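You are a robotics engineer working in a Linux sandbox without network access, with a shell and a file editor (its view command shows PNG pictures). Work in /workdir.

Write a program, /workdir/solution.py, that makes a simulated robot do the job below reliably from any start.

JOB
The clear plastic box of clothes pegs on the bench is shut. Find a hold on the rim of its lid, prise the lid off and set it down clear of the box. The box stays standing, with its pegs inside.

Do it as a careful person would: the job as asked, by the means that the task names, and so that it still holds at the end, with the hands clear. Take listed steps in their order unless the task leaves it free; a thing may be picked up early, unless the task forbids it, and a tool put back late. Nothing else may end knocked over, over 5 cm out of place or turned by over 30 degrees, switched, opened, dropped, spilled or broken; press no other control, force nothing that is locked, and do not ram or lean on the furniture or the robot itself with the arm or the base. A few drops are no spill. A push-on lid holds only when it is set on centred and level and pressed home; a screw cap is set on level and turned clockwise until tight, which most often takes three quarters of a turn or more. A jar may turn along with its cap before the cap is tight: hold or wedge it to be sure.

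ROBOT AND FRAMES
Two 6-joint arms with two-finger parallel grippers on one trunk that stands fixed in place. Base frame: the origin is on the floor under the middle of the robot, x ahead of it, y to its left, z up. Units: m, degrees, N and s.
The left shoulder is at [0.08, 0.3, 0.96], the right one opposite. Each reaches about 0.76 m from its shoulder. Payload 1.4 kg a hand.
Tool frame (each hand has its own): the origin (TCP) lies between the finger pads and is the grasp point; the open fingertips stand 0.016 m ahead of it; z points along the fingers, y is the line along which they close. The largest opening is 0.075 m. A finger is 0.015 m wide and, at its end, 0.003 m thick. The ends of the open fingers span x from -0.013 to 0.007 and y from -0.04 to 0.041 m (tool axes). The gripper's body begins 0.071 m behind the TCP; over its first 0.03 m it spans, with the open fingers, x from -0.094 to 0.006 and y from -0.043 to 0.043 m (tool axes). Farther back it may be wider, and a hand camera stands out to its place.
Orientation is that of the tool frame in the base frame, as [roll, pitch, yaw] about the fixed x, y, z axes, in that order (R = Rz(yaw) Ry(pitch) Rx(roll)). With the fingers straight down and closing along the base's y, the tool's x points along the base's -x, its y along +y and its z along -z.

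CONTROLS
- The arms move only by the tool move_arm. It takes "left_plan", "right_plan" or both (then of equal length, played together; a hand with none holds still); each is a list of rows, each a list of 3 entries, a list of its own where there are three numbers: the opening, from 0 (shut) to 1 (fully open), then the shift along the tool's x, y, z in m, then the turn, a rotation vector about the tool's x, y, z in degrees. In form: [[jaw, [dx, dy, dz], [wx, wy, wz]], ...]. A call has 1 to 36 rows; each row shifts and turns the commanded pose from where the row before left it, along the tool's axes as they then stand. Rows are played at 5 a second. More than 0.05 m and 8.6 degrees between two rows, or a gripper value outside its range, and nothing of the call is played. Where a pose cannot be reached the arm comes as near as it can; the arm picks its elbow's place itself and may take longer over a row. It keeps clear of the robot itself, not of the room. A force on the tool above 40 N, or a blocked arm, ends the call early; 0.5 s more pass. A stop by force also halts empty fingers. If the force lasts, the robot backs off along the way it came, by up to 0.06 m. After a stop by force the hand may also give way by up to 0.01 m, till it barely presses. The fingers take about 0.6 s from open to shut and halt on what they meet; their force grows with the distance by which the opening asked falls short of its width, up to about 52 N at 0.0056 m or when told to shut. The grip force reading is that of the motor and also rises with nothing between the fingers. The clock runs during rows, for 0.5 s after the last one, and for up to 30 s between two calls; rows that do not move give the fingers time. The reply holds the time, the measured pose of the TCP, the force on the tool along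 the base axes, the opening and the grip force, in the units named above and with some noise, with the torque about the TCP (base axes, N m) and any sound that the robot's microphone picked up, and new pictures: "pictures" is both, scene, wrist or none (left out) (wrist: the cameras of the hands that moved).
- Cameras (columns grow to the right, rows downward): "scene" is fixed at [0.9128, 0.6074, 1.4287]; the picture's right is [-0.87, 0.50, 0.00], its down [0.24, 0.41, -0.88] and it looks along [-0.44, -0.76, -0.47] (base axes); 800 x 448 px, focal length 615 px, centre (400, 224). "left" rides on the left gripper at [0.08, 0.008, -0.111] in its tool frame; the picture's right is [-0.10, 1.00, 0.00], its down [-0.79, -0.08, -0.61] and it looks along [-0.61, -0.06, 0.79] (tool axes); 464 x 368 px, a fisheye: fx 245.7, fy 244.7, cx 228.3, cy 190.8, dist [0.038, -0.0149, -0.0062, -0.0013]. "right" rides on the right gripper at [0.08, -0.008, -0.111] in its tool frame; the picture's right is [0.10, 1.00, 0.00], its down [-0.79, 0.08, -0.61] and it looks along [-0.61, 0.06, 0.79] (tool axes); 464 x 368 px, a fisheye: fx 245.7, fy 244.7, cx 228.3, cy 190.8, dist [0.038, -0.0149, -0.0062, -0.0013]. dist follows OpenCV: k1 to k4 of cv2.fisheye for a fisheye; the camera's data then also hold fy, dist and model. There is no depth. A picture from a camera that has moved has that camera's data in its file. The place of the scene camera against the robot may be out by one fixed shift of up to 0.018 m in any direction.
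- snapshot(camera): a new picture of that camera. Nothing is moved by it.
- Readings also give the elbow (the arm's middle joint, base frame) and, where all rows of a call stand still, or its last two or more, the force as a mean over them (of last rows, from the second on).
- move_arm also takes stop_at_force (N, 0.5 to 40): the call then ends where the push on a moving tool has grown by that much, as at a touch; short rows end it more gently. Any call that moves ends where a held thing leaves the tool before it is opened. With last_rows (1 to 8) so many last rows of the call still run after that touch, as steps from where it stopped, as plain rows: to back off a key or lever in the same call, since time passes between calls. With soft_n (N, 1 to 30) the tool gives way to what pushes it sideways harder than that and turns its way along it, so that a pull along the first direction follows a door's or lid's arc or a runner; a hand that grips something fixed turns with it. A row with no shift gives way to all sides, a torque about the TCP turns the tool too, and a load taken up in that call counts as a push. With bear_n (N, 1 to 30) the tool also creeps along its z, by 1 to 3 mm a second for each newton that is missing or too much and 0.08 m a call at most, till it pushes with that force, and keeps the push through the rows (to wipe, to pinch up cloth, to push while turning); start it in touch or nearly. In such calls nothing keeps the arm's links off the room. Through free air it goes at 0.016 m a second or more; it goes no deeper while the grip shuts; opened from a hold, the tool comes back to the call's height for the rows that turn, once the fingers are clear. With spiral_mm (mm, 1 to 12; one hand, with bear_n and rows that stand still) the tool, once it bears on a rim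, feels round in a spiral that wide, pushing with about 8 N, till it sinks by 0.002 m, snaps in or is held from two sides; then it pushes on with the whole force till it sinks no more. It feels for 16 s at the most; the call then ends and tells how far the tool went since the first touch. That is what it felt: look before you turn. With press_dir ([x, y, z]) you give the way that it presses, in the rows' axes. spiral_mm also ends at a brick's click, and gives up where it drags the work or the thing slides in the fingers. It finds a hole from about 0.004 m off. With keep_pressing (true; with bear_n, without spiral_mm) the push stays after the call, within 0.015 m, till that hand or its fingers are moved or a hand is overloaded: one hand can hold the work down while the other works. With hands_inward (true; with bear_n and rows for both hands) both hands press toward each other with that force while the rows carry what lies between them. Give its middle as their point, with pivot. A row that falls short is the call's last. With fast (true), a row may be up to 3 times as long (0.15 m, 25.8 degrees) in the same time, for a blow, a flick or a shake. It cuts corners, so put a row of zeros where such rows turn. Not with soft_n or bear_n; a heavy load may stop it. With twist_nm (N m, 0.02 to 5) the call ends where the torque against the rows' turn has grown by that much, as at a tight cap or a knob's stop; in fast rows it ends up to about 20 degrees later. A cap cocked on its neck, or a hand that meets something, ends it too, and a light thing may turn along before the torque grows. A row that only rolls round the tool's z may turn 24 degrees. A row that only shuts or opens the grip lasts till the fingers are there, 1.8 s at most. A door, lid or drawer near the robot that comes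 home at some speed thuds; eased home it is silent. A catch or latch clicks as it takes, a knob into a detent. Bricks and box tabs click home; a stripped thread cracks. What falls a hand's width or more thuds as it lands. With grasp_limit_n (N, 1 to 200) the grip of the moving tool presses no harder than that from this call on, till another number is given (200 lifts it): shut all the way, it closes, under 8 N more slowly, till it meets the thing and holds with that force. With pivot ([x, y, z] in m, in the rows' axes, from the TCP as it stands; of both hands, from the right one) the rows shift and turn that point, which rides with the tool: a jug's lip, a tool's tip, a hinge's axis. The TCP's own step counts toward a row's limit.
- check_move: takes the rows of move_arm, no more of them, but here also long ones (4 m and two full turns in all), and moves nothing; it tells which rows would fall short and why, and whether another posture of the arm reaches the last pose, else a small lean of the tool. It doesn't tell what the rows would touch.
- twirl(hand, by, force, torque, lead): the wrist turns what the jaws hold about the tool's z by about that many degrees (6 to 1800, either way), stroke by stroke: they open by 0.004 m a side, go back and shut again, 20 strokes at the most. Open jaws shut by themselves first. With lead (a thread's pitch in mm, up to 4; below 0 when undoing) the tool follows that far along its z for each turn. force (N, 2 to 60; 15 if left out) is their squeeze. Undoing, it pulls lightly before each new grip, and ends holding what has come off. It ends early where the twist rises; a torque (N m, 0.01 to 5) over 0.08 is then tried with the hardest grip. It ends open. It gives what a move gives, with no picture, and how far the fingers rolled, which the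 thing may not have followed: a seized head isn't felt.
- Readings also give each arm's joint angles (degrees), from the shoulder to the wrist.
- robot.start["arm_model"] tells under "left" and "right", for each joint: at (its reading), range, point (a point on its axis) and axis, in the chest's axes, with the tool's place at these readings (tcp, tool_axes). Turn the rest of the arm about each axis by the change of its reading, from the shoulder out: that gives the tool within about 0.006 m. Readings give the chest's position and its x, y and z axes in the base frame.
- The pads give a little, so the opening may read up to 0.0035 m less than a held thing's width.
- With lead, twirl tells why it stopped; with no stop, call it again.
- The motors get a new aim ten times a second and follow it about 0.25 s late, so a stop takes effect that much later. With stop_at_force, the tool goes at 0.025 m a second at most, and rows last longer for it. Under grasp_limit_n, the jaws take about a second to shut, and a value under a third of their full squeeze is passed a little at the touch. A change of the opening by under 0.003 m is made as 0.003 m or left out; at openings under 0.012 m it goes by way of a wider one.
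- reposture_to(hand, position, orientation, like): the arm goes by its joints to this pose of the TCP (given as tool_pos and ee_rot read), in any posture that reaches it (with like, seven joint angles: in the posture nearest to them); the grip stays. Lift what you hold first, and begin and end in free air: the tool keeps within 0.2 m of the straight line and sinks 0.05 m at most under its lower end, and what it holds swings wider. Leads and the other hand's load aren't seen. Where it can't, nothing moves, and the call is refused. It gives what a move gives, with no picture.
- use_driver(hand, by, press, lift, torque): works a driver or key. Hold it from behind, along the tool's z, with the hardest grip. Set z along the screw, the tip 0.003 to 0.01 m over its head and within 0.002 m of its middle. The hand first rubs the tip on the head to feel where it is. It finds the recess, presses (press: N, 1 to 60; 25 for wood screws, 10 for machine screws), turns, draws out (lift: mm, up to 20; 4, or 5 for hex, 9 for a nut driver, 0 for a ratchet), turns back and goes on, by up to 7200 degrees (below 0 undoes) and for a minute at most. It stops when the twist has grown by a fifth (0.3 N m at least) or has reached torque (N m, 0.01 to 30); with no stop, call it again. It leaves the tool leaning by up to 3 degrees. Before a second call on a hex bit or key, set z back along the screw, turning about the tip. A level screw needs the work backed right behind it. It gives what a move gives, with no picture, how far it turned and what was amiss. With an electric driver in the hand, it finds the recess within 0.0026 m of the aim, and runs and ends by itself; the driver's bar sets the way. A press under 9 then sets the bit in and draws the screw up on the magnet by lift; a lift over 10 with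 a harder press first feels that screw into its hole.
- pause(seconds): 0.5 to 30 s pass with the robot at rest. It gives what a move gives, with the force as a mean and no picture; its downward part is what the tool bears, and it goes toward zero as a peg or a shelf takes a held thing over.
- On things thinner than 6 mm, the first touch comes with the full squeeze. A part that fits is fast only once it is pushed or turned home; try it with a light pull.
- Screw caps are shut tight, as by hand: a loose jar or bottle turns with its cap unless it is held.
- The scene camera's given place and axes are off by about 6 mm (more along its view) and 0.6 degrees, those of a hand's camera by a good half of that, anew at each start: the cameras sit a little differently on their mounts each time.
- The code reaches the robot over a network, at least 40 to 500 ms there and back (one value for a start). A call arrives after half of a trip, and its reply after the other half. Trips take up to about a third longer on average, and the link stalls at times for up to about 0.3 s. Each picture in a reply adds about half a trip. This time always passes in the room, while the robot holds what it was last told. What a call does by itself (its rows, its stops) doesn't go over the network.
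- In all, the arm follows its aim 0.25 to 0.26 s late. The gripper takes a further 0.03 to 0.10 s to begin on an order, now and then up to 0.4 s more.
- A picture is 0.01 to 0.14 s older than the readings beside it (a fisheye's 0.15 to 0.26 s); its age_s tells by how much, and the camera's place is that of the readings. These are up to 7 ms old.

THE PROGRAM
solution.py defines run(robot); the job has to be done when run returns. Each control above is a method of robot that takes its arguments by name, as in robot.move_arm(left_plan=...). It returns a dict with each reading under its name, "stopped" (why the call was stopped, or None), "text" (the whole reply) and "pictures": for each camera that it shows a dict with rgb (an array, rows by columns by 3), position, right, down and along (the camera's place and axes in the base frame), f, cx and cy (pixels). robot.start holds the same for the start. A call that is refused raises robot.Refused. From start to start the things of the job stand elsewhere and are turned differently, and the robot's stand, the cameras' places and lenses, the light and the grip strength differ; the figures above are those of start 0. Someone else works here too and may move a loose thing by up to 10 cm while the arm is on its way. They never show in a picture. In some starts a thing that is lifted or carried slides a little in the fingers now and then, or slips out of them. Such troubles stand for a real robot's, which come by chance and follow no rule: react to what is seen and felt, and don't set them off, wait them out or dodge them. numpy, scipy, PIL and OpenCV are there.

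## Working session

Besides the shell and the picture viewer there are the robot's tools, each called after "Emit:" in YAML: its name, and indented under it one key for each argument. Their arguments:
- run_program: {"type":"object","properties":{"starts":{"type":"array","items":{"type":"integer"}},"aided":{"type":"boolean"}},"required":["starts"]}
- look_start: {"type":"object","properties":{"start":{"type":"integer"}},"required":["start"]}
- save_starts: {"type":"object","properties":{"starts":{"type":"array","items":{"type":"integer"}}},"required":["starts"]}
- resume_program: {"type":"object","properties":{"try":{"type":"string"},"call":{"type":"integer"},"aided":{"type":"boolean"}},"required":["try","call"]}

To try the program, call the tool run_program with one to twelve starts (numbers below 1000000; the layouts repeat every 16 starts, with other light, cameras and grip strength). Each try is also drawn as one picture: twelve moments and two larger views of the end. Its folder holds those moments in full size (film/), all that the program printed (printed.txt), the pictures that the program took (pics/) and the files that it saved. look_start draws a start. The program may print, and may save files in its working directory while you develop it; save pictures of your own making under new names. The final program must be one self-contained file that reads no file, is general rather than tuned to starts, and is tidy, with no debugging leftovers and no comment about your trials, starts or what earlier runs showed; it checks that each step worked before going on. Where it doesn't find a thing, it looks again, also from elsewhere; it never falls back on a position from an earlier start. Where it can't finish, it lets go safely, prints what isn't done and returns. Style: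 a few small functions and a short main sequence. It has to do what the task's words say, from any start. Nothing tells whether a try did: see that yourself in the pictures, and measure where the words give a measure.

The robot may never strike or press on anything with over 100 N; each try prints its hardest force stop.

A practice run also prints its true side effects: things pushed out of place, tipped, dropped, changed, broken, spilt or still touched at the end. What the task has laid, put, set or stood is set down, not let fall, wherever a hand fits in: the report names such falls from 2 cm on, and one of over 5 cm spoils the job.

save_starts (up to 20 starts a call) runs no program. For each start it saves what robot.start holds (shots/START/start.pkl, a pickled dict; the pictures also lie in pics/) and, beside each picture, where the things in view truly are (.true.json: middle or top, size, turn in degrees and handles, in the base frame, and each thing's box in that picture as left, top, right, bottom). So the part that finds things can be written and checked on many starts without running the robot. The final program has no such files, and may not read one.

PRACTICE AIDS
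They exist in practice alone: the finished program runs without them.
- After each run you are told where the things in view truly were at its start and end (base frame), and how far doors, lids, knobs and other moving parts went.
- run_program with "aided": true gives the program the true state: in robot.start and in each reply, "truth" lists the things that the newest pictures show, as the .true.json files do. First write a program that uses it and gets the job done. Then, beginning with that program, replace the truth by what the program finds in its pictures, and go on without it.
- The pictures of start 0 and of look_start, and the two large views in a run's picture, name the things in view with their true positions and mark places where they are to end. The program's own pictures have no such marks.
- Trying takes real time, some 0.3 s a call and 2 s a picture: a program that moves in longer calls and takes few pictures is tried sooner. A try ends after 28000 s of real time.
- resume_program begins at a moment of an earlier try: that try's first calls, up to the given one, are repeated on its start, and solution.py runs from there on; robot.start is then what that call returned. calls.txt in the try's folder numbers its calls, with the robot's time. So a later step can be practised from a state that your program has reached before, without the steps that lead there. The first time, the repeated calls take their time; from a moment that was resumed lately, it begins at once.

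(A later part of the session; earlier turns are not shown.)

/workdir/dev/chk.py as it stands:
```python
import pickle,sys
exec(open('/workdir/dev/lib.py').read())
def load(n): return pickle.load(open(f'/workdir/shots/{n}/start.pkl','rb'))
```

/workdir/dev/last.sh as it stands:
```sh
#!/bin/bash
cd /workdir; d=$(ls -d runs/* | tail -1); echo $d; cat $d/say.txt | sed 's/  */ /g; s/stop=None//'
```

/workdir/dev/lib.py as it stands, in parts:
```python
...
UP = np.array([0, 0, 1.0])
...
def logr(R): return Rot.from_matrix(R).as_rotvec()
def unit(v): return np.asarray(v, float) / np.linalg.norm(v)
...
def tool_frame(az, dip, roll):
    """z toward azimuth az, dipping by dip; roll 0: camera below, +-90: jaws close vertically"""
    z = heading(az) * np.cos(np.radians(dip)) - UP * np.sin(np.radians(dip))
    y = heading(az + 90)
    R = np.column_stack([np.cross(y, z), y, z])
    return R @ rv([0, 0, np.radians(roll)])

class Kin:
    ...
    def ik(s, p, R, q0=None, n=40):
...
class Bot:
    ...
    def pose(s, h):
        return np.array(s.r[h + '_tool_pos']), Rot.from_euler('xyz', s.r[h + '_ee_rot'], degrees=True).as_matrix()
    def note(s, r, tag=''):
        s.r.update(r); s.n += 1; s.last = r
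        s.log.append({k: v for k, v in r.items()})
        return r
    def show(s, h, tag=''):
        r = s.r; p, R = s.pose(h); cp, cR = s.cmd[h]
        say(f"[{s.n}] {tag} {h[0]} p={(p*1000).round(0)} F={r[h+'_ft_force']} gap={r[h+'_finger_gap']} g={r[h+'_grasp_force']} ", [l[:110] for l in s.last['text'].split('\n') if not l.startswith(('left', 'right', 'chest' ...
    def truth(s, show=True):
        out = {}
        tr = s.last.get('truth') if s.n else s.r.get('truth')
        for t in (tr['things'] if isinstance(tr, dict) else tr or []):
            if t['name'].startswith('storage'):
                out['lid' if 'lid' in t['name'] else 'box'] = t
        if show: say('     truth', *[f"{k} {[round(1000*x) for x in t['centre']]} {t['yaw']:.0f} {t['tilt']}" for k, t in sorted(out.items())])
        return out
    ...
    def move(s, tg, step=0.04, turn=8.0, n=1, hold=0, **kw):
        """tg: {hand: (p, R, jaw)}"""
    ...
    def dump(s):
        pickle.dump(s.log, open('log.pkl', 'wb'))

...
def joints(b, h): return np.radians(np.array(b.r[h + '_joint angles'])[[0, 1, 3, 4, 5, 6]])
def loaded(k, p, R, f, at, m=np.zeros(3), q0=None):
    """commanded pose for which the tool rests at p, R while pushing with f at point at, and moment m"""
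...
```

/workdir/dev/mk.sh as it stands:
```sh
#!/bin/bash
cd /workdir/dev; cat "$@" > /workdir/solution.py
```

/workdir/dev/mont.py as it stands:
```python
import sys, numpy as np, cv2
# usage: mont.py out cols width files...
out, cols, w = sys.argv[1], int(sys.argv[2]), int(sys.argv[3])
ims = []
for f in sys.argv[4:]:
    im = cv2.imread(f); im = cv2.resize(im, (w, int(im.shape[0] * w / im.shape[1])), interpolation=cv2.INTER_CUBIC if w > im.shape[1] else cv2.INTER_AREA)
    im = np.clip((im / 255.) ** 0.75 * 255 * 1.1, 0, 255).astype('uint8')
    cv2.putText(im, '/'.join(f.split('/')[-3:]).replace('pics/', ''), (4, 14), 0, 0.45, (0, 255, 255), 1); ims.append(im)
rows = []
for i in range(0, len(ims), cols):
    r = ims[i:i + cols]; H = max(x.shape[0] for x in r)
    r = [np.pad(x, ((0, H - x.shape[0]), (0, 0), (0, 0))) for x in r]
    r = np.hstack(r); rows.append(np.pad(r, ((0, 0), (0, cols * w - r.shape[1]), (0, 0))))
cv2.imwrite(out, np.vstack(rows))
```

View /tmp/m.png

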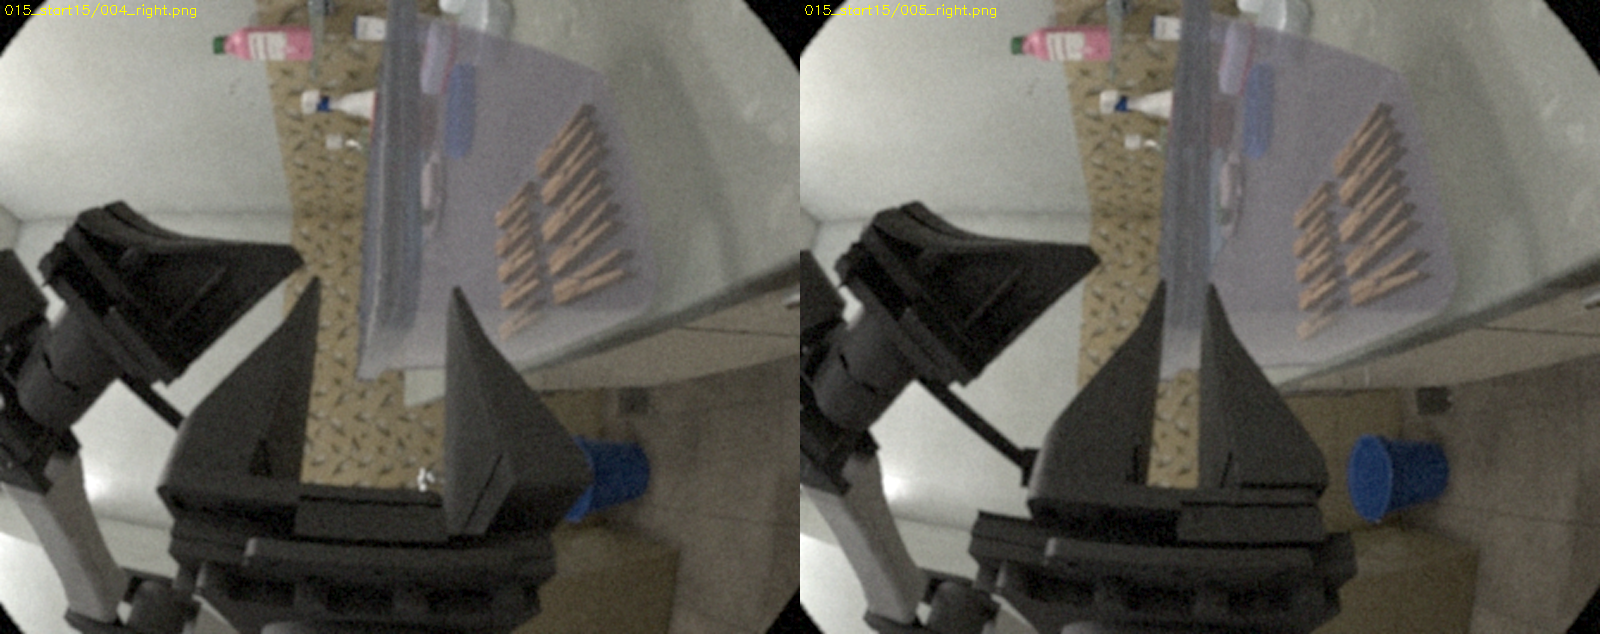

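```bash
cd /workdir/dev; cat > e12.py <<'EOF'
def run(robot):
    b = Bot(robot); A = 'right'; B = 'left'
    kA, kB = Kin(robot.start, A), Kin(robot.start, B)
    Y = np.array([0, 1., 0]); X = np.array([1., 0, 0])
    RB = tool_frame(-45, 5, 90); pB = np.array([0.476, 0.134, 0.957])
    def tcpA(tip, RA, gap=0.075): return tip - RA @ [0.005, -gap / 2, 0.016]
    def tipA():
        p, R = b.pose(A); return p + R @ [0.005, -b.r[A + '_finger_gap'] / 2, 0.016]
    b.move({A: ([0.38, -0.3, 1.0], tool_frame(0, 55, 0), 1), B: ([0.38, 0.3, 1.0], tool_frame(0, 55, 0), 0.6)})
    RA = tool_frame(50, 25, 95); tip = np.array([0.518, -0.075, 0.928])
    b.move({A: (tcpA(tip, RA) - 0.06 * Y, RA, 1), B: (pB - 0.06 * RB[:, 2], RB, 0.6)})
    b.move({A: (tcpA(tip, RA) - 0.005 * Y, RA, 1), B: (pB, RB, 0.6)}, step=0.01, pictures='wrist'); b.show(A, 'in'); b.show(B); b.truth()
    b.move({B: (None, None, 0)}, n=3, hold=2); b.show(B, 'pinch'); b.truth()
    pB, RB = b.pose(B)
    def sq(N, D=0, pics='none', n=3):
        f = N * unit((pB - tip) * [1, 1, 0])
        a = loaded(kA, tcpA(tip, RA), RA, f - D * UP, tip, q0=joints(b, A)); c = loaded(kB, pB, RB, -f - 4 * UP, pB, q0=joints(b, B))
        b.move({A: (*a, 1), B: (*c, 0)}, step=0.01, n=n, hold=2, pictures=pics); b.show(A, f'N{N} D{D} tip {(tipA()*1000).round(1)}')
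        if pics != 'none': b.show(B); b.truth()
    for RA, z in ((tool_frame(50, 25, 95), 0.928), (tool_frame(45, 40, 95), 0.925)):
        tip[2] = z
        b.move({A: (tcpA(tip, RA) - 0.01 * Y, RA, 1), B: (pB, RB, 0)}, step=0.01)
        sq(5); sq(12, pics='wrist')
        for D in (2, 4, 6, 8, 10, 12, 14):
            sq(12, D)
            if tipA()[2] < z - 0.02: break
        b.note(robot.snapshot(camera='right'))
    b.dump()
EOF
./mk.sh lib.py e12.py
python3 - <<'EOF'
exec(open('/workdir/dev/chk.py').read())
st=load(15); kA,kB=Kin(st,'right'),Kin(st,'left')
def tcpA(tip, RA, gap=0.075): return tip - RA @ [0.005, -gap / 2, 0.016]
for RA in (tool_frame(50, 25, 90),tool_frame(50, 25, 95),tool_frame(45, 40, 95),tool_frame(50, 25, 70),tool_frame(50, 25, -90)):
    print(RA[:,1])
    q,e=kA.ik(tcpA(np.array([0.518, -0.075, 0.928]),RA),RA); print(np.degrees(q).round(),e)
EOF
```

```text
[0.2717 0.3237 0.9063]
[ 11.  23. 110. -13.  55.  71.] 7.5097540876825185e-06
[0.3374 0.2665 0.9029]
[ 11.  24. 110. -13.  55.  76.] 1.9555160022616894e-05
[0.5144 0.3912 0.7631]
[14. 25. 97. 13. 67. 74.] 4.569414285200936e-05
[-0.0067  0.5241  0.8517]
[ 13.  21. 110. -11.  57.  53.] 5.370344639022148e-07
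[-0.2717 -0.3237 -0.9063]
[  21.   20.  137.  -39.   64. -103.] 4.5908170982355244e-06
```

Emit:
run_program:
  starts: [15]
  aided: true

```text
start 15: the program ran to its end; ended at 37 s after 21 calls; force stops 0; side effects: peg box is still touched; peg box/cap is still touched; picture: runs/016_start15/film.png
truly, at the start (base frame, m): storage box middle [0.56, 0.026, 0.897], turned 0.0 degrees; peg jaw middle [0.509, 0.079, 0.844], turned to -0.0 degrees (shut 0.0, open 14.0); clothes peg middle [0.514, 0.075, 0.844], turned 93.0 degrees; peg jaw middle [0.533, 0.073, 0.844], turned to -0.0 degrees (shut 0.0, open 14.0); clothes peg middle [0.538, 0.069, 0.844], turned 91.0 degrees; peg jaw middle [0.557, 0.076, 0.844], turned to -0.0 degrees (shut 0.0, open 14.0); clothes peg middle [0.562, 0.072, 0.844], turned 89.0 degrees; peg jaw middle [0.581, 0.079, 0.844], turned to -0.0 degrees (shut 0.0, open 14.0); clothes peg middle [0.586, 0.075, 0.844], turned 87.0 degrees; peg jaw middle [0.508, -0.018, 0.844], turned to -0.0 degrees (shut 0.0, open 14.0); clothes peg middle [0.514, -0.023, 0.844], turned 87.0 degrees; peg jaw middle [0.605, 0.073, 0.844], turned to -0.0 degrees (shut 0.0, open 14.0); clothes peg middle [0.61, 0.068, 0.844], turned 85.0 degrees; peg jaw middle [0.532, -0.016, 0.844], turned to -0.0 degrees (shut 0.0, open 14.0); clothes peg middle [0.538, -0.02, 0.844], turned 93.0 degrees; storage box lid middle [0.56, 0.026, 0.96], turned 0.0 degrees
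truly, at the end (base frame, m): storage box middle [0.559, 0.013, 0.897], turned 2.0 degrees; storage box lid middle [0.559, 0.013, 0.96], turned 2.0 degrees; peg jaw middle [0.51, -0.037, 0.844], turned to -0.0 degrees (shut 0.0, open 14.0); clothes peg middle [0.515, -0.042, 0.845], turned 89.0 degrees; peg jaw middle [0.533, -0.034, 0.844], turned to -0.0 degrees (shut 0.0, open 14.0); clothes peg middle [0.539, -0.038, 0.845], turned 95.0 degrees; peg jaw middle [0.556, -0.03, 0.844], turned to -0.0 degrees (shut 0.0, open 14.0); clothes peg middle [0.562, -0.035, 0.845], turned 93.0 degrees; peg jaw middle [0.504, 0.059, 0.845], turned to -0.0 degrees (shut 0.0, open 14.0); clothes peg middle [0.509, 0.055, 0.845], turned 93.0 degrees; peg jaw middle [0.528, 0.054, 0.845], turned to -0.0 degrees (shut 0.0, open 14.0); clothes peg middle [0.534, 0.05, 0.845], turned 91.0 degrees; peg jaw middle [0.582, -0.035, 0.844], turned to -0.0 degrees (shut 0.0, open 14.0); clothes peg middle [0.588, -0.039, 0.845], turned 91.0 degrees; peg jaw middle [0.553, 0.058, 0.845], turned to -0.0 degrees (shut 0.0, open 14.0); clothes peg middle [0.558, 0.054, 0.845], turned 89.0 degrees
truly, parts that move: peg jaw turns from 0 (shut) to 14 (open) degrees: -0 at the start, -0 to -0 on the way, -0 at the end; peg jaw turns from 0 (shut) to 14 (open) degrees: -0 at the start, -0 to -0 on the way, -0 at the end; peg jaw turns from 0 (shut) to 14 (open) degrees: -0 at the start, -0 to -0 on the way, -0 at the end; peg jaw turns from 0 (shut) to 14 (open) degrees: -0 at the start, -0 to -0 on the way, -0 at the end; peg jaw turns from 0 (shut) to 14 (open) degrees: -0 at the start, -0 to -0 on the way, -0 at the end; peg jaw turns from 0 (shut) to 14 (open) degrees: -0 at the start,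 -0 to -0 on the way, -0 at the end; peg jaw turns from 0 (shut) to 14 (open) degrees: -0 at the start, -0 to -0 on the way, -0 at the end; peg jaw turns from 0 (shut) to 14 (open) degrees: -0 at the start, -0 to -0 on the way, -0 at the end
```

```bash
cd /workdir; dev/last.sh; ls runs/016*/pics
```

```text
runs/016_start15
[3] in r p=[524. -87. 970.] F=[-5.6, -3.2, 1.1] gap=0.075 g=0.1 
[3] l p=[474. 134. 960.] F=[-2.4, 1.4, 1.9] gap=0.0451 g=0.0 
 truth box [560, 27, 897] 0 0 lid [560, 27, 960] 0 0
[4] pinch l p=[476. 134. 959.] F=[-2.3, 0.3, 2.1] gap=0.0131 g=55.4 
 truth box [560, 27, 899] -1 1 lid [560, 26, 961] -1 1
[6] N5 D0 tip [514. -80.7 925.3] r p=[522. -85. 965.] F=[-2.5, -8.3, 0.1] gap=0.075 g=0.1 
[7] N12 D0 tip [507.1 -75.7 920.7] r p=[516. -80. 961.] F=[0.1, -13.8, 0.7] gap=0.075 g=0.3 
[7] l p=[475. 132. 958.] F=[-2.1, 10.7, 1.4] gap=0.0131 g=55.2 
 truth box [563, 31, 899] 0 1 lid [563, 30, 961] 0 1
[8] N12 D2 tip [499.8 -75.3 910.5] r p=[510. -79. 950.] F=[-0.1, -12.1, 0.4] gap=0.075 g=0.3 
[9] N12 D4 tip [474.7 -50.5 905.6] r p=[488. -54. 944.] F=[0.7, -0.8, 1.5] gap=0.075 g=0.0 
[12] N5 D0 tip [501.8 -67.8 922. ] r p=[518. -66. 960.] F=[-3.6, -5.0, 0.6] gap=0.075 g=0.2 
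[13] N12 D0 tip [482.7 -43.3 929. ] r p=[500. -42. 966.] F=[-3.4, -6.9, 0.9] gap=0.075 g=0.1 
[13] l p=[473. 125. 958.] F=[-0.5, 7.7, 1.3] gap=0.0131 g=55.4 
 truth box [569, 29, 898] 4 1 lid [569, 28, 961] 4 1
[14] N12 D2 tip [482.6 -43.6 928.5] r p=[500. -43. 966.] F=[-1.1, -6.1, 3.1] gap=0.075 g=0.1 
[15] N12 D4 tip [470.6 -33.4 919.1] r p=[489. -32. 956.] F=[-3.9, -1.8, 1.1] gap=0.075 g=0.1 
[16] N12 D6 tip [463.5 -33. 913. ] r p=[483. -31. 949.] F=[-2.8, -1.9, 1.5] gap=0.075 g=0.0 
[17] N12 D8 tip [463.5 -33.3 911.9] r p=[483. -32. 948.] F=[-2.5, -1.6, 4.6] gap=0.075 g=0.1 
[18] N12 D10 tip [463.4 -33.5 911.2] r p=[483. -32. 947.] F=[-5.9, -2.2, 6.1] gap=0.075 g=0.1 
[19] N12 D12 tip [463.8 -34.2 910.3] r p=[484. -32. 946.] F=[-2.5, -1.4, 6.5] gap=0.075 g=0.4 
[20] N12 D14 tip [463.6 -34. 909.2] r p=[483. -32. 945.] F=[-1.1, -1.7, 10.1] gap=0.075 g=0.3 
000_left.json
000_left.png
000_right.json
000_right.png
000_scene.json
000_scene.png
004_left.json
004_left.png
004_right.json
004_right.png
009_left.json
009_left.png
009_right.json
009_right.png
013_right.json
013_right.png
016_left.json
016_left.png
016_right.json
016_right.png
027_right.json
027_right.png
```

```bash
cd /workdir
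cd dev; cat > e13.py <<'EOF'
def run(robot):
    b = Bot(robot); A = 'right'; B = 'left'
    kA, kB = Kin(robot.start, A), Kin(robot.start, B)
    Y = np.array([0, 1., 0]); X = np.array([1., 0, 0])
    RB = tool_frame(-50, 3, 90); pB = np.array([0.545, 0.152, 0.957])
    def tcpA(tip, RA, gap=0.075): return tip - RA @ [0.005, -gap / 2 - 0.002, 0.016]
    def tipA():
        p, R = b.pose(A); return p + R @ [0.005, -b.r[A + '_finger_gap'] / 2 - 0.002, 0.016]
    b.move({A: ([0.38, -0.3, 1.0], tool_frame(0, 55, 0), 0.75), B: ([0.38, 0.3, 1.0], tool_frame(0, 55, 0), 0.6)})
    RA = tool_frame(52, 0, 104); tip = np.array([0.535, -0.070, 0.882])
    b.move({A: (tcpA(tip, RA, 0.056) - 0.06 * Y, RA, 0.75), B: (pB + 0.05 * Y, RB, 0.6)})
    b.move({A: (tcpA(tip, RA, 0.056) - 0.005 * Y, RA, 0.75), B: (pB, RB, 0.6)}, step=0.01, pictures='wrist'); b.show(A, 'in'); b.show(B); b.truth()
    b.move({B: (None, None, 0)}, n=3, hold=2); b.show(B, 'pinch'); b.truth()
    pB, RB = b.pose(B); hB = np.array([0.53, 0.138, 0.96])
    def sq(N, U, gap, pics='none', n=3):
        f = N * Y; t = tip - UP * (gap - 0.056) / 2
        a = loaded(kA, tcpA(t, RA, gap), RA, f + U * UP, t, q0=joints(b, A)); c = loaded(kB, pB, RB, -f - (2 + 0.35 * N) * UP, hB, q0=joints(b, B))
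        b.move({A: (*a, gap / 0.075), B: (*c, 0)}, step=0.01, n=n, hold=2, pictures=pics); b.show(A, f'N{N} U{U} tip {(tipA()*1000).round(1)} lean {np.degrees(np.arcsin(b.pose(A)[1][1,1])):.1f}')
        if pics != 'none': b.show(B); b.truth()
    sq(5, 0, 0.056); sq(10, 2, 0.056, 'wrist')
    sq(10, 5, 0.062, 'wrist')
    sq(15, 7, 0.066, 'wrist')
    sq(20, 9, 0.069, 'wrist')
    sq(25, 11, 0.072, 'wrist')
    sq(29, 13, 0.075, 'both')
    b.dump()
EOF
./mk.sh lib.py e13.py
python3 - <<'EOF'
exec(open('/workdir/dev/chk.py').read())
say=print
st=load(15); kA,kB=Kin(st,'right'),Kin(st,'left')
def tcpA(tip, RA, gap=0.075): return tip - RA @ [0.005, -gap / 2 - 0.002, 0.016]
RA = tool_frame(52, 0, 104); tip = np.array([0.535, -0.070, 0.875]); Y=np.array([0,1.,0])
print(RA[:,1]); q,e=kA.ik(tcpA(tip,RA),RA); print(np.degrees(q).round(),e)
p,R=loaded(kA,tcpA(tip,RA),RA,29*Y+13*UP,tip,q0=q); print(p,np.degrees(kA.ik(p,R,q)[0]).round(), np.degrees(np.linalg.norm(logr(R@RA.T))))
RB = tool_frame(-50, 3, 90); pB = np.array([0.545, 0.152, 0.957])
q,e=kB.ik(pB,RB); print(np.degrees(q).round(),e)
p,R=loaded(kB,pB,RB,-29*Y-12*UP,np.array([0.53,0.138,0.96]),q0=q); print(p,np.degrees(kB.ik(p,R,q)[0]).round(), np.degrees(np.linalg.norm(logr(R@RB.T))))
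EOF
```

```text
[ 0.1906 -0.1489  0.9703]
[  7.  51. 117. -77.  45. 104.] 5.302105314861853e-05
LIMIT 5.302105314861853e-05 [  7.  51. 117. -77.  45. 104.] [ 17.  46. 113. -90.  34. 111.]
[ 0.4636 -0.0082  0.9967] [ 17.  46. 113. -88.  34. 111.] 26.548990401593638
[  8.  29. 135. -70.  48. -93.] 3.6829458020547646e-05
[0.4388 0.0448 0.8703] [ 18.  33. 137. -56.  28. -92.] 36.85666368901032
```

```bash
cd /workdir/dev; sed -i 's/RB = tool_frame(-50, 3, 90); pB = np.array(\[0.545, 0.152, 0.957\])/RB = tool_frame(-57, 3, 90); pB = np.array([0.54, 0.152, 0.957])/' e13.py; ./mk.sh lib.py e13.py
```

```text
(no output)
```

Emit:
run_program:
  starts: [15]
  aided: true

```text
start 15: the program ran to its end; ended at 23 s after 11 calls; force stops 0; side effects: peg box is still touched; peg box/cap is still touched; picture: runs/017_start15/film.png
truly, at the start (base frame, m): storage box middle [0.56, 0.026, 0.897], turned 0.0 degrees; peg jaw middle [0.509, 0.079, 0.844], turned to -0.0 degrees (shut 0.0, open 14.0); clothes peg middle [0.514, 0.075, 0.844], turned 93.0 degrees; peg jaw middle [0.533, 0.073, 0.844], turned to -0.0 degrees (shut 0.0, open 14.0); clothes peg middle [0.538, 0.069, 0.844], turned 91.0 degrees; peg jaw middle [0.557, 0.076, 0.844], turned to -0.0 degrees (shut 0.0, open 14.0); clothes peg middle [0.562, 0.072, 0.844], turned 89.0 degrees; peg jaw middle [0.581, 0.079, 0.844], turned to -0.0 degrees (shut 0.0, open 14.0); clothes peg middle [0.586, 0.075, 0.844], turned 87.0 degrees; peg jaw middle [0.508, -0.018, 0.844], turned to -0.0 degrees (shut 0.0, open 14.0); clothes peg middle [0.514, -0.023, 0.844], turned 87.0 degrees; peg jaw middle [0.605, 0.073, 0.844], turned to -0.0 degrees (shut 0.0, open 14.0); clothes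 peg middle [0.61, 0.068, 0.844], turned 85.0 degrees; peg jaw middle [0.532, -0.016, 0.844], turned to -0.0 degrees (shut 0.0, open 14.0); clothes peg middle [0.538, -0.02, 0.844], turned 93.0 degrees; storage box lid middle [0.56, 0.026, 0.96], turned 0.0 degrees
truly, at the end (base frame, m): storage box middle [0.567, 0.033, 0.897], turned 0.0 degrees; clothes peg middle [0.521, -0.016, 0.845], turned 87.0 degrees; peg jaw middle [0.54, -0.009, 0.844], turned to -0.0 degrees (shut 0.0, open 14.0); peg jaw middle [0.516, -0.011, 0.844], turned to -0.0 degrees (shut 0.0, open 14.0); clothes peg middle [0.545, -0.013, 0.845], turned 94.0 degrees; peg jaw middle [0.564, -0.006, 0.844], turned to -0.0 degrees (shut 0.0, open 14.0); clothes peg middle [0.569, -0.01, 0.845], turned 92.0 degrees; peg jaw middle [0.588, -0.012, 0.844], turned to -0.0 degrees (shut 0.0, open 14.0); clothes peg middle [0.594, -0.016, 0.845], turned 90.0 degrees; storage box lid middle [0.567, 0.033, 0.96], turned 0.0 degrees; peg jaw middle [0.613, -0.008, 0.844], turned to -0.0 degrees (shut 0.0, open 14.0); clothes peg middle [0.521, 0.083, 0.844], turned 93.0 degrees; peg jaw middle [0.515, 0.087, 0.844], turned to -0.0 degrees (shut 0.0, open 14.0); clothes peg middle [0.618, -0.013, 0.845], turned 88.0 degrees; peg jaw middle [0.54, 0.081, 0.844], turned to -0.0 degrees (shut 0.0, open 14.0); clothes peg middle [0.545, 0.077, 0.844], turned 91.0 degrees
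truly, parts that move: peg jaw turns from 0 (shut) to 14 (open) degrees: -0 at the start, -0 to -0 on the way, -0 at the end; peg jaw turns from 0 (shut) to 14 (open) degrees: -0 at the start, -0 to -0 on the way, -0 at the end; peg jaw turns from 0 (shut) to 14 (open) degrees: -0 at the start, -0 to -0 on the way, -0 at the end; peg jaw turns from 0 (shut) to 14 (open) degrees: -0 at the start, -0 to -0 on the way, -0 at the end; peg jaw turns from 0 (shut) to 14 (open) degrees: -0 at the start, -0 to -0 on the way, -0 at the end; peg jaw turns from 0 (shut) to 14 (open) degrees: -0 at the start, -0 to -0 on the way, -0 at the end; peg jaw turns from 0 (shut) to 14 (open) degrees: -0 at the start, -0 to -0 on the way, -0 at the end; peg jaw turns from 0 (shut) to 14 (open) degrees: -0 at the start, -0 to -0 on the way, -0 at the end
```

```bash
cd /workdir; dev/last.sh; ls runs/017*/pics | grep png
```

```text
runs/017_start15
[3] in r p=[533. -99. 911.] F=[-3.2, -3.0, 2.5] gap=0.0559 g=0.1 
[3] l p=[538. 153. 956.] F=[-4.2, 1.3, 2.7] gap=0.0451 g=0.0 
 truth box [561, 30, 897] 0 0 lid [561, 30, 960] 0 0
[4] pinch l p=[540. 154. 956.] F=[-2.7, 0.3, 1.8] gap=0.0129 g=55.4 
 truth box [562, 30, 897] -1 0 lid [562, 30, 960] -1 0
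[5] N5 U0 tip [532.9 -75.8 883.7] lean -9.0 r p=[533. -96. 911.] F=[-4.5, -9.1, 0.6] gap=0.0559 g=0.0 
[6] N10 U2 tip [532.5 -73.9 884.4] lean -8.9 r p=[532. -94. 912.] F=[-2.7, -12.4, -1.2] gap=0.0559 g=0.3 
[6] l p=[537. 152. 955.] F=[1.8, 9.8, 5.7] gap=0.0129 g=55.0 
 truth box [562, 31, 897] 0 0 lid [562, 31, 960] 0 0
[7] N10 U5 tip [532.5 -73.5 884.7] lean -9.2 r p=[532. -94. 915.] F=[-1.6, -12.7, -5.9] gap=0.0616 g=0.0 
[7] l p=[538. 152. 955.] F=[-0.4, 9.3, 3.8] gap=0.0129 g=54.5 
 truth box [562, 31, 897] 0 0 lid [562, 31, 960] 0 0
[8] N15 U7 tip [532.4 -71.7 883.4] lean -9.4 r p=[533. -93. 915.] F=[-2.9, -15.9, -6.4] gap=0.0644 g=0.0 
[8] l p=[537. 151. 954.] F=[-1.3, 14.7, 8.3] gap=0.0129 g=54.9 
 truth box [563, 32, 897] 0 0 lid [563, 32, 960] 0 0
[9] N20 U9 tip [532.6 -70. 881.5] lean -9.8 r p=[534. -92. 916.] F=[-3.0, -19.3, -6.6] gap=0.0695 g=0.1 
[9] l p=[538. 150. 954.] F=[0.4, 18.1, 6.0] gap=0.0129 g=55.1 
 truth box [564, 32, 897] 0 0 lid [564, 32, 960] 0 0
LIMIT 9.862763561850606e-07 [ 7. 51. 116. -78. 45. 104.] [ 16. 47. 114. -88. 36. 110.]
[10] N25 U11 tip [533.2 -68. 881.9] lean -9.7 r p=[534. -90. 918.] F=[-1.6, -23.9, -11.1] gap=0.0729 g=2.8 
[10] l p=[538. 149. 953.] F=[-0.6, 22.8, 9.4] gap=0.0129 g=54.4 
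 truth box [566, 33, 897] 0 0 lid [566, 33, 960] 0 0
LIMIT 7.853213582079991e-07 [ 7. 51. 116. -78. 45. 104.] [ 17. 47. 113. -90. 34. 111.]
[11] N29 U13 tip [534.7 -67. 883. ] lean -9.6 r p=[536. -89. 919.] F=[-1.5, -28.3, -13.6] gap=0.0729 g=2.4 
[11] l p=[538. 148. 953.] F=[1.2, 26.4, 10.8] gap=0.0129 g=54.7 
 truth box [567, 33, 897] 0 0 lid [567, 33, 960] 0 0
000_left.png
000_right.png
000_scene.png
004_left.png
004_right.png
008_left.png
008_right.png
009_left.png
009_right.png
010_left.png
010_right.png
012_left.png
012_right.png
013_left.png
013_right.png
014_left.png
014_right.png
014_scene.png
```

```bash
cd /workdir; P=runs/017_start15/pics; python3 dev/mont.py /tmp/m.png 2 800 $P/008_right.png $P/014_right.png $P/014_left.png $P/014_scene.png
```

```text
(no output)
```

View /tmp/m.png

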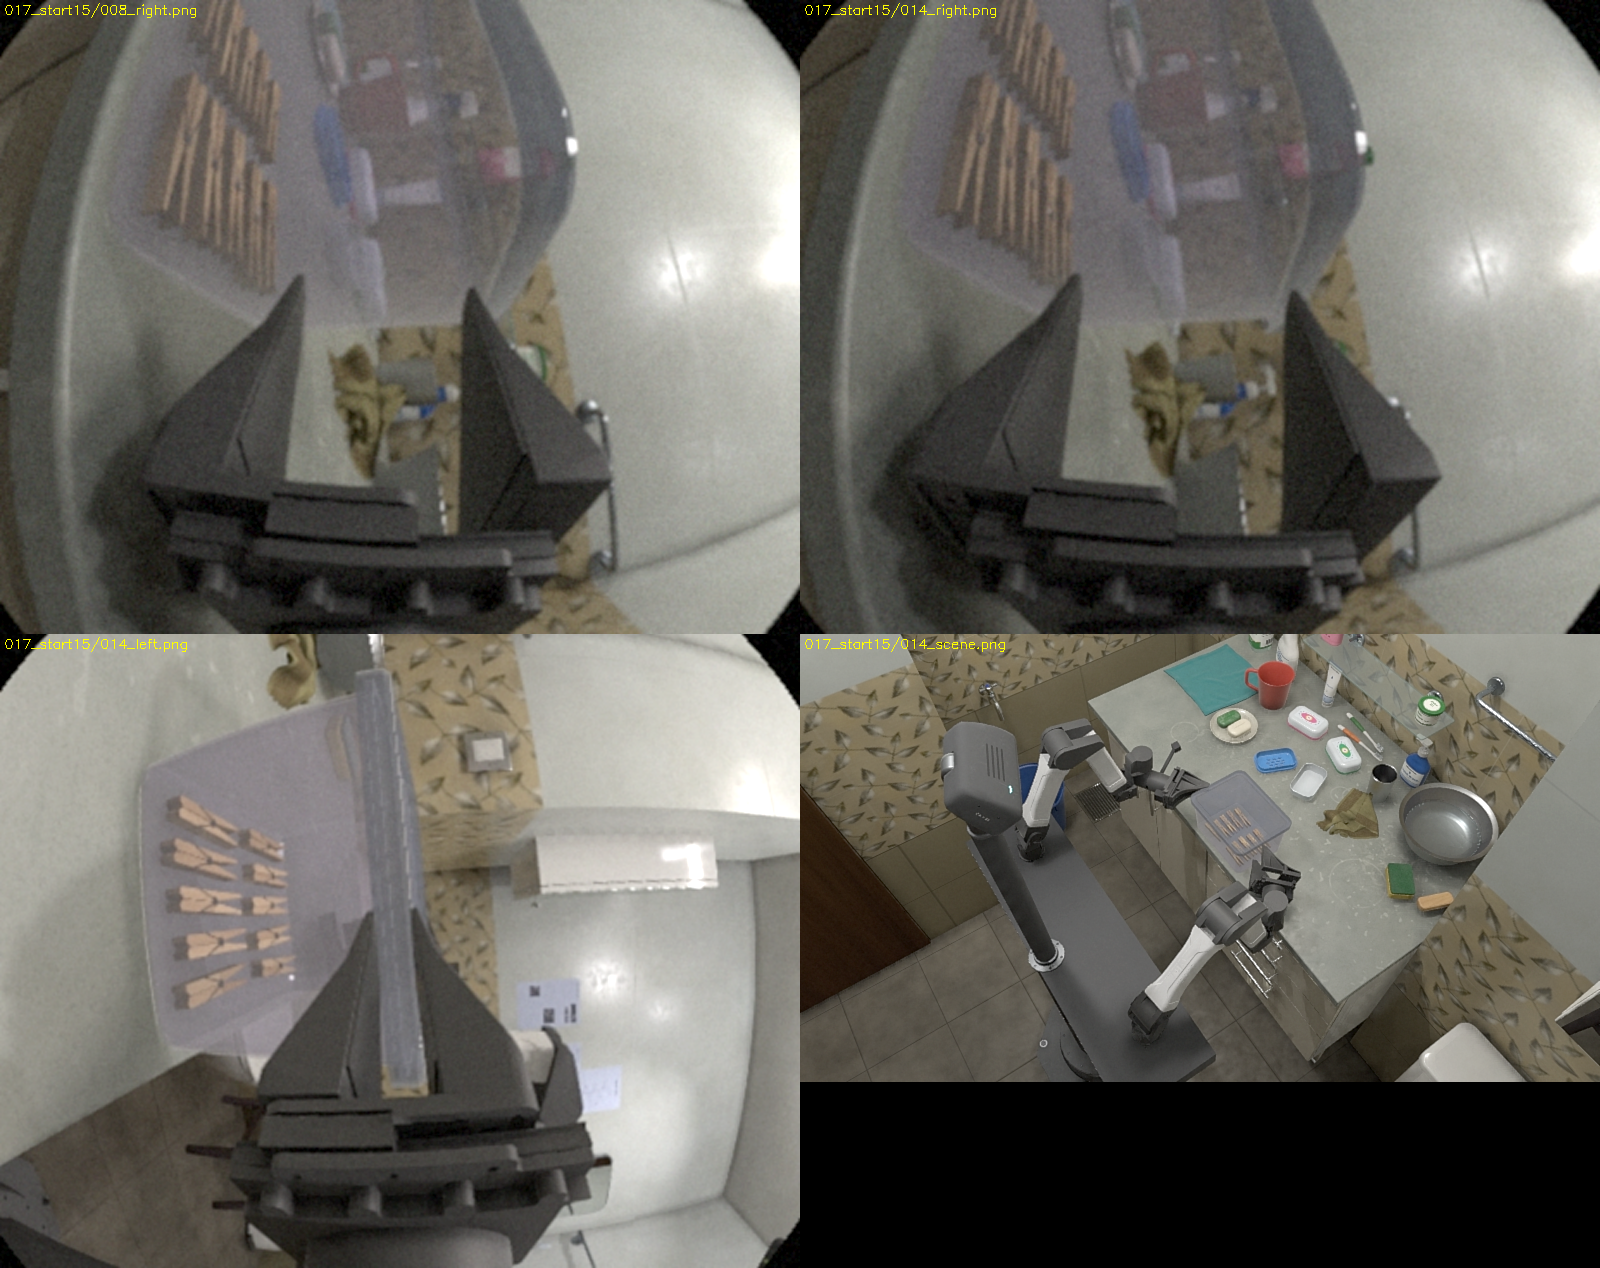

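```bash
cd /workdir/dev; python3 - <<'EOF'
s=open('e13.py').read()
s=s.replace("0.535, -0.070, 0.882","0.535, -0.070, 0.895")
s=s.replace("t = tip - UP * (gap - 0.056) / 2","t = tip - UP * max(0, gap - 0.062)")
i=s.index("    sq(5, 0"); j=s.index("    b.dump")
s=s[:i]+"""    sq(5, 0, 0.056); sq(10, 2, 0.056, 'wrist')
    sq(10, 4, 0.060)
    sq(15, 6, 0.064, 'wrist')
    sq(20, 8, 0.064); sq(20, 8, 0.068, 'wrist')
    sq(25, 10, 0.068); sq(25, 10, 0.0715, 'wrist')
    sq(29, 12, 0.0715); sq(29, 12, 0.075, 'both')
    sq(29, 15, 0.075, 'wrist')
"""+s[j:]
open('e13.py','w').write(s)
EOF
./mk.sh lib.py e13.py
```

```text
(no output)
```

Emit:
run_program:
  starts: [15]
  aided: true

```text
start 15: the program ran to its end; ended at 30 s after 15 calls; force stops 0; side effects: peg box is still touched; peg box/cap is still touched; picture: runs/018_start15/film.png
truly, at the start (base frame, m): storage box middle [0.56, 0.026, 0.897], turned 0.0 degrees; peg jaw middle [0.509, 0.079, 0.844], turned to -0.0 degrees (shut 0.0, open 14.0); clothes peg middle [0.514, 0.075, 0.844], turned 93.0 degrees; peg jaw middle [0.533, 0.073, 0.844], turned to -0.0 degrees (shut 0.0, open 14.0); clothes peg middle [0.538, 0.069, 0.844], turned 91.0 degrees; peg jaw middle [0.557, 0.076, 0.844], turned to -0.0 degrees (shut 0.0, open 14.0); clothes peg middle [0.562, 0.072, 0.844], turned 89.0 degrees; peg jaw middle [0.581, 0.079, 0.844], turned to -0.0 degrees (shut 0.0, open 14.0); clothes peg middle [0.586, 0.075, 0.844], turned 87.0 degrees; peg jaw middle [0.508, -0.018, 0.844], turned to -0.0 degrees (shut 0.0, open 14.0); clothes peg middle [0.514, -0.023, 0.844], turned 87.0 degrees; peg jaw middle [0.605, 0.073, 0.844], turned to -0.0 degrees (shut 0.0, open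 14.0); clothes peg middle [0.61, 0.068, 0.844], turned 85.0 degrees; peg jaw middle [0.532, -0.016, 0.844], turned to -0.0 degrees (shut 0.0, open 14.0); clothes peg middle [0.538, -0.02, 0.844], turned 93.0 degrees; storage box lid middle [0.56, 0.026, 0.96], turned 0.0 degrees
truly, at the end (base frame, m): storage box middle [0.567, 0.034, 0.897], turned 1.0 degrees; clothes peg middle [0.521, -0.015, 0.844], turned 87.0 degrees; peg jaw middle [0.516, -0.01, 0.844], turned to -0.0 degrees (shut 0.0, open 14.0); peg jaw middle [0.54, -0.007, 0.844], turned to -0.0 degrees (shut 0.0, open 14.0); clothes peg middle [0.545, -0.011, 0.844], turned 94.0 degrees; storage box lid middle [0.567, 0.034, 0.96], turned 1.0 degrees; peg jaw middle [0.564, -0.004, 0.844], turned to -0.0 degrees (shut 0.0, open 14.0); clothes peg middle [0.569, -0.008, 0.844], turned 92.0 degrees; peg jaw middle [0.588, -0.009, 0.844], turned to -0.0 degrees (shut 0.0, open 14.0); clothes peg middle [0.594, -0.014, 0.844], turned 90.0 degrees; clothes peg middle [0.521, 0.084, 0.844], turned 93.0 degrees; peg jaw middle [0.515, 0.088, 0.844], turned to -0.0 degrees (shut 0.0, open 14.0); peg jaw middle [0.54, 0.082, 0.844], turned to -0.0 degrees (shut 0.0, open 14.0); clothes peg middle [0.546, 0.078, 0.844], turned 91.0 degrees; peg jaw middle [0.564, 0.086, 0.844], turned to -0.0 degrees (shut 0.0, open 14.0); clothes peg middle [0.57, 0.082, 0.844], turned 91.0 degrees
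truly, parts that move: peg jaw turns from 0 (shut) to 14 (open) degrees: -0 at the start, -0 to -0 on the way, -0 at the end; peg jaw turns from 0 (shut) to 14 (open) degrees: -0 at the start, -0 to -0 on the way, -0 at the end; peg jaw turns from 0 (shut) to 14 (open) degrees: -0 at the start, -0 to -0 on the way, -0 at the end; peg jaw turns from 0 (shut) to 14 (open) degrees: -0 at the start, -0 to -0 on the way, -0 at the end; peg jaw turns from 0 (shut) to 14 (open) degrees: -0 at the start, -0 to -0 on the way, -0 at the end; peg jaw turns from 0 (shut) to 14 (open) degrees: -0 at the start, -0 to -0 on the way, -0 at the end; peg jaw turns from 0 (shut) to 14 (open) degrees: -0 at the start, -0 to -0 on the way, -0 at the end; peg jaw turns from 0 (shut) to 14 (open) degrees: -0 at the start, -0 to -0 on the way, -0 at the end
```

```bash
cd /workdir; dev/last.sh; ls runs/018*/pics | grep png | tr '\n' ' '
```

```text
runs/018_start15
[3] in r p=[ 534. -101. 924.] F=[-1.6, -2.5, 1.4] gap=0.0559 g=0.6 
[3] l p=[539. 153. 957.] F=[-3.4, 1.2, 2.1] gap=0.0451 g=0.0 
 truth box [561, 31, 897] 0 0 lid [561, 31, 960] 0 0
[4] pinch l p=[540. 154. 956.] F=[-2.4, 0.4, 0.9] gap=0.0129 g=55.4 
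 truth box [562, 31, 897] 0 0 lid [562, 31, 960] 0 0
[5] N5 U0 tip [535. -76.6 896.3] lean -9.3 r p=[535. -97. 924.] F=[-4.6, -8.7, 1.0] gap=0.0559 g=0.0 
[6] N10 U2 tip [534.5 -73.8 897.1] lean -10.0 r p=[535. -94. 924.] F=[-2.4, -11.8, -0.1] gap=0.0559 g=0.1 
[6] l p=[539. 154. 955.] F=[1.6, 9.0, 2.0] gap=0.0129 g=54.8 
 truth box [564, 33, 897] 0 0 lid [564, 33, 960] 0 0
[7] N10 U4 tip [534.2 -73.2 895.6] lean -9.9 r p=[535. -94. 925.] F=[-0.2, -11.9, -6.1] gap=0.0598 g=0.1 
[8] N15 U6 tip [533.8 -71.6 896. ] lean -9.6 r p=[534. -93. 927.] F=[-0.6, -15.4, -7.2] gap=0.0639 g=1.0 
[8] l p=[538. 152. 954.] F=[-0.5, 15.2, 6.7] gap=0.0129 g=55.0 
 truth box [565, 34, 897] 1 0 lid [565, 34, 960] 1 0
[9] N20 U8 tip [533. -70.3 896.7] lean -9.6 r p=[534. -92. 928.] F=[-1.5, -19.6, -8.1] gap=0.0639 g=0.9 
[10] N20 U8 tip [533.5 -69.8 896.2] lean -9.6 r p=[534. -91. 930.] F=[-4.8, -19.4, -5.8] gap=0.0681 g=1.2 
[10] l p=[538. 151. 953.] F=[-0.6, 19.5, 7.4] gap=0.0129 g=55.4 
 truth box [565, 34, 897] 1 0 lid [565, 34, 960] 1 0
[11] N25 U10 tip [533.2 -68.3 897.2] lean -9.6 r p=[534. -90. 931.] F=[-4.1, -25.1, -7.1] gap=0.0683 g=1.4 
[12] N25 U10 tip [534.1 -68.3 897.2] lean -9.5 r p=[535. -90. 932.] F=[-1.8, -23.2, -6.6] gap=0.0715 g=2.1 
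[12] l p=[538. 150. 953.] F=[-1.6, 23.1, 9.3] gap=0.0129 g=55.1 
 truth box [566, 34, 897] 1 0 lid [566, 34, 960] 1 0
[13] N29 U12 tip [534.1 -67.1 897.7] lean -9.5 r p=[535. -89. 933.] F=[-2.3, -28.0, -8.7] gap=0.0715 g=2.2 
[14] N29 U12 tip [534.2 -67.1 897.8] lean -9.7 r p=[535. -89. 934.] F=[-4.0, -28.3, -7.0] gap=0.075 g=2.3 
[14] l p=[538. 149. 953.] F=[-1.2, 26.6, 11.9] gap=0.0129 g=55.1 
 truth box [567, 34, 897] 1 0 lid [567, 34, 960] 1 0
LIMIT 1.6207586930509725e-06 [ 7. 49. 117. -76. 45. 104.] [ 17. 44. 113. -91. 34. 112.]
[15] N29 U15 tip [534.1 -67.1 898.4] lean -9.5 r p=[534. -89. 935.] F=[-1.4, -27.6, -12.4] gap=0.075 g=2.5 
[15] l p=[538. 149. 953.] F=[-0.6, 25.6, 10.1] gap=0.0129 g=55.0 
 truth box [567, 34, 897] 1 0 lid [567, 34, 960] 1 0
000_left.png 000_right.png 000_scene.png 004_left.png 004_right.png 008_left.png 008_right.png 010_left.png 010_right.png 013_left.png 013_right.png 016_left.png 016_right.png 018_left.png 018_right.png 018_scene.png 019_left.png 019_right.png 
```

```bash
cd /workdir; P=runs/018_start15/pics; python3 - <<'EOF'
import cv2,numpy as np
P='/workdir/runs/018_start15/pics/'
ims=[]
for n in ('008','010','013','019'):
    im=cv2.imread(P+n+'_right.png')[90:250,220:380]
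    im=cv2.resize(im,None,fx=5,fy=5,interpolation=cv2.INTER_CUBIC)
    im=np.clip((im.astype(float)-30)*1.6,0,255).astype(np.uint8)
    ims.append(im)
cv2.imwrite('/tmp/m.png',np.vstack([np.hstack(ims[:2]),np.hstack(ims[2:])]))
EOF
```

```text
(no output)
```

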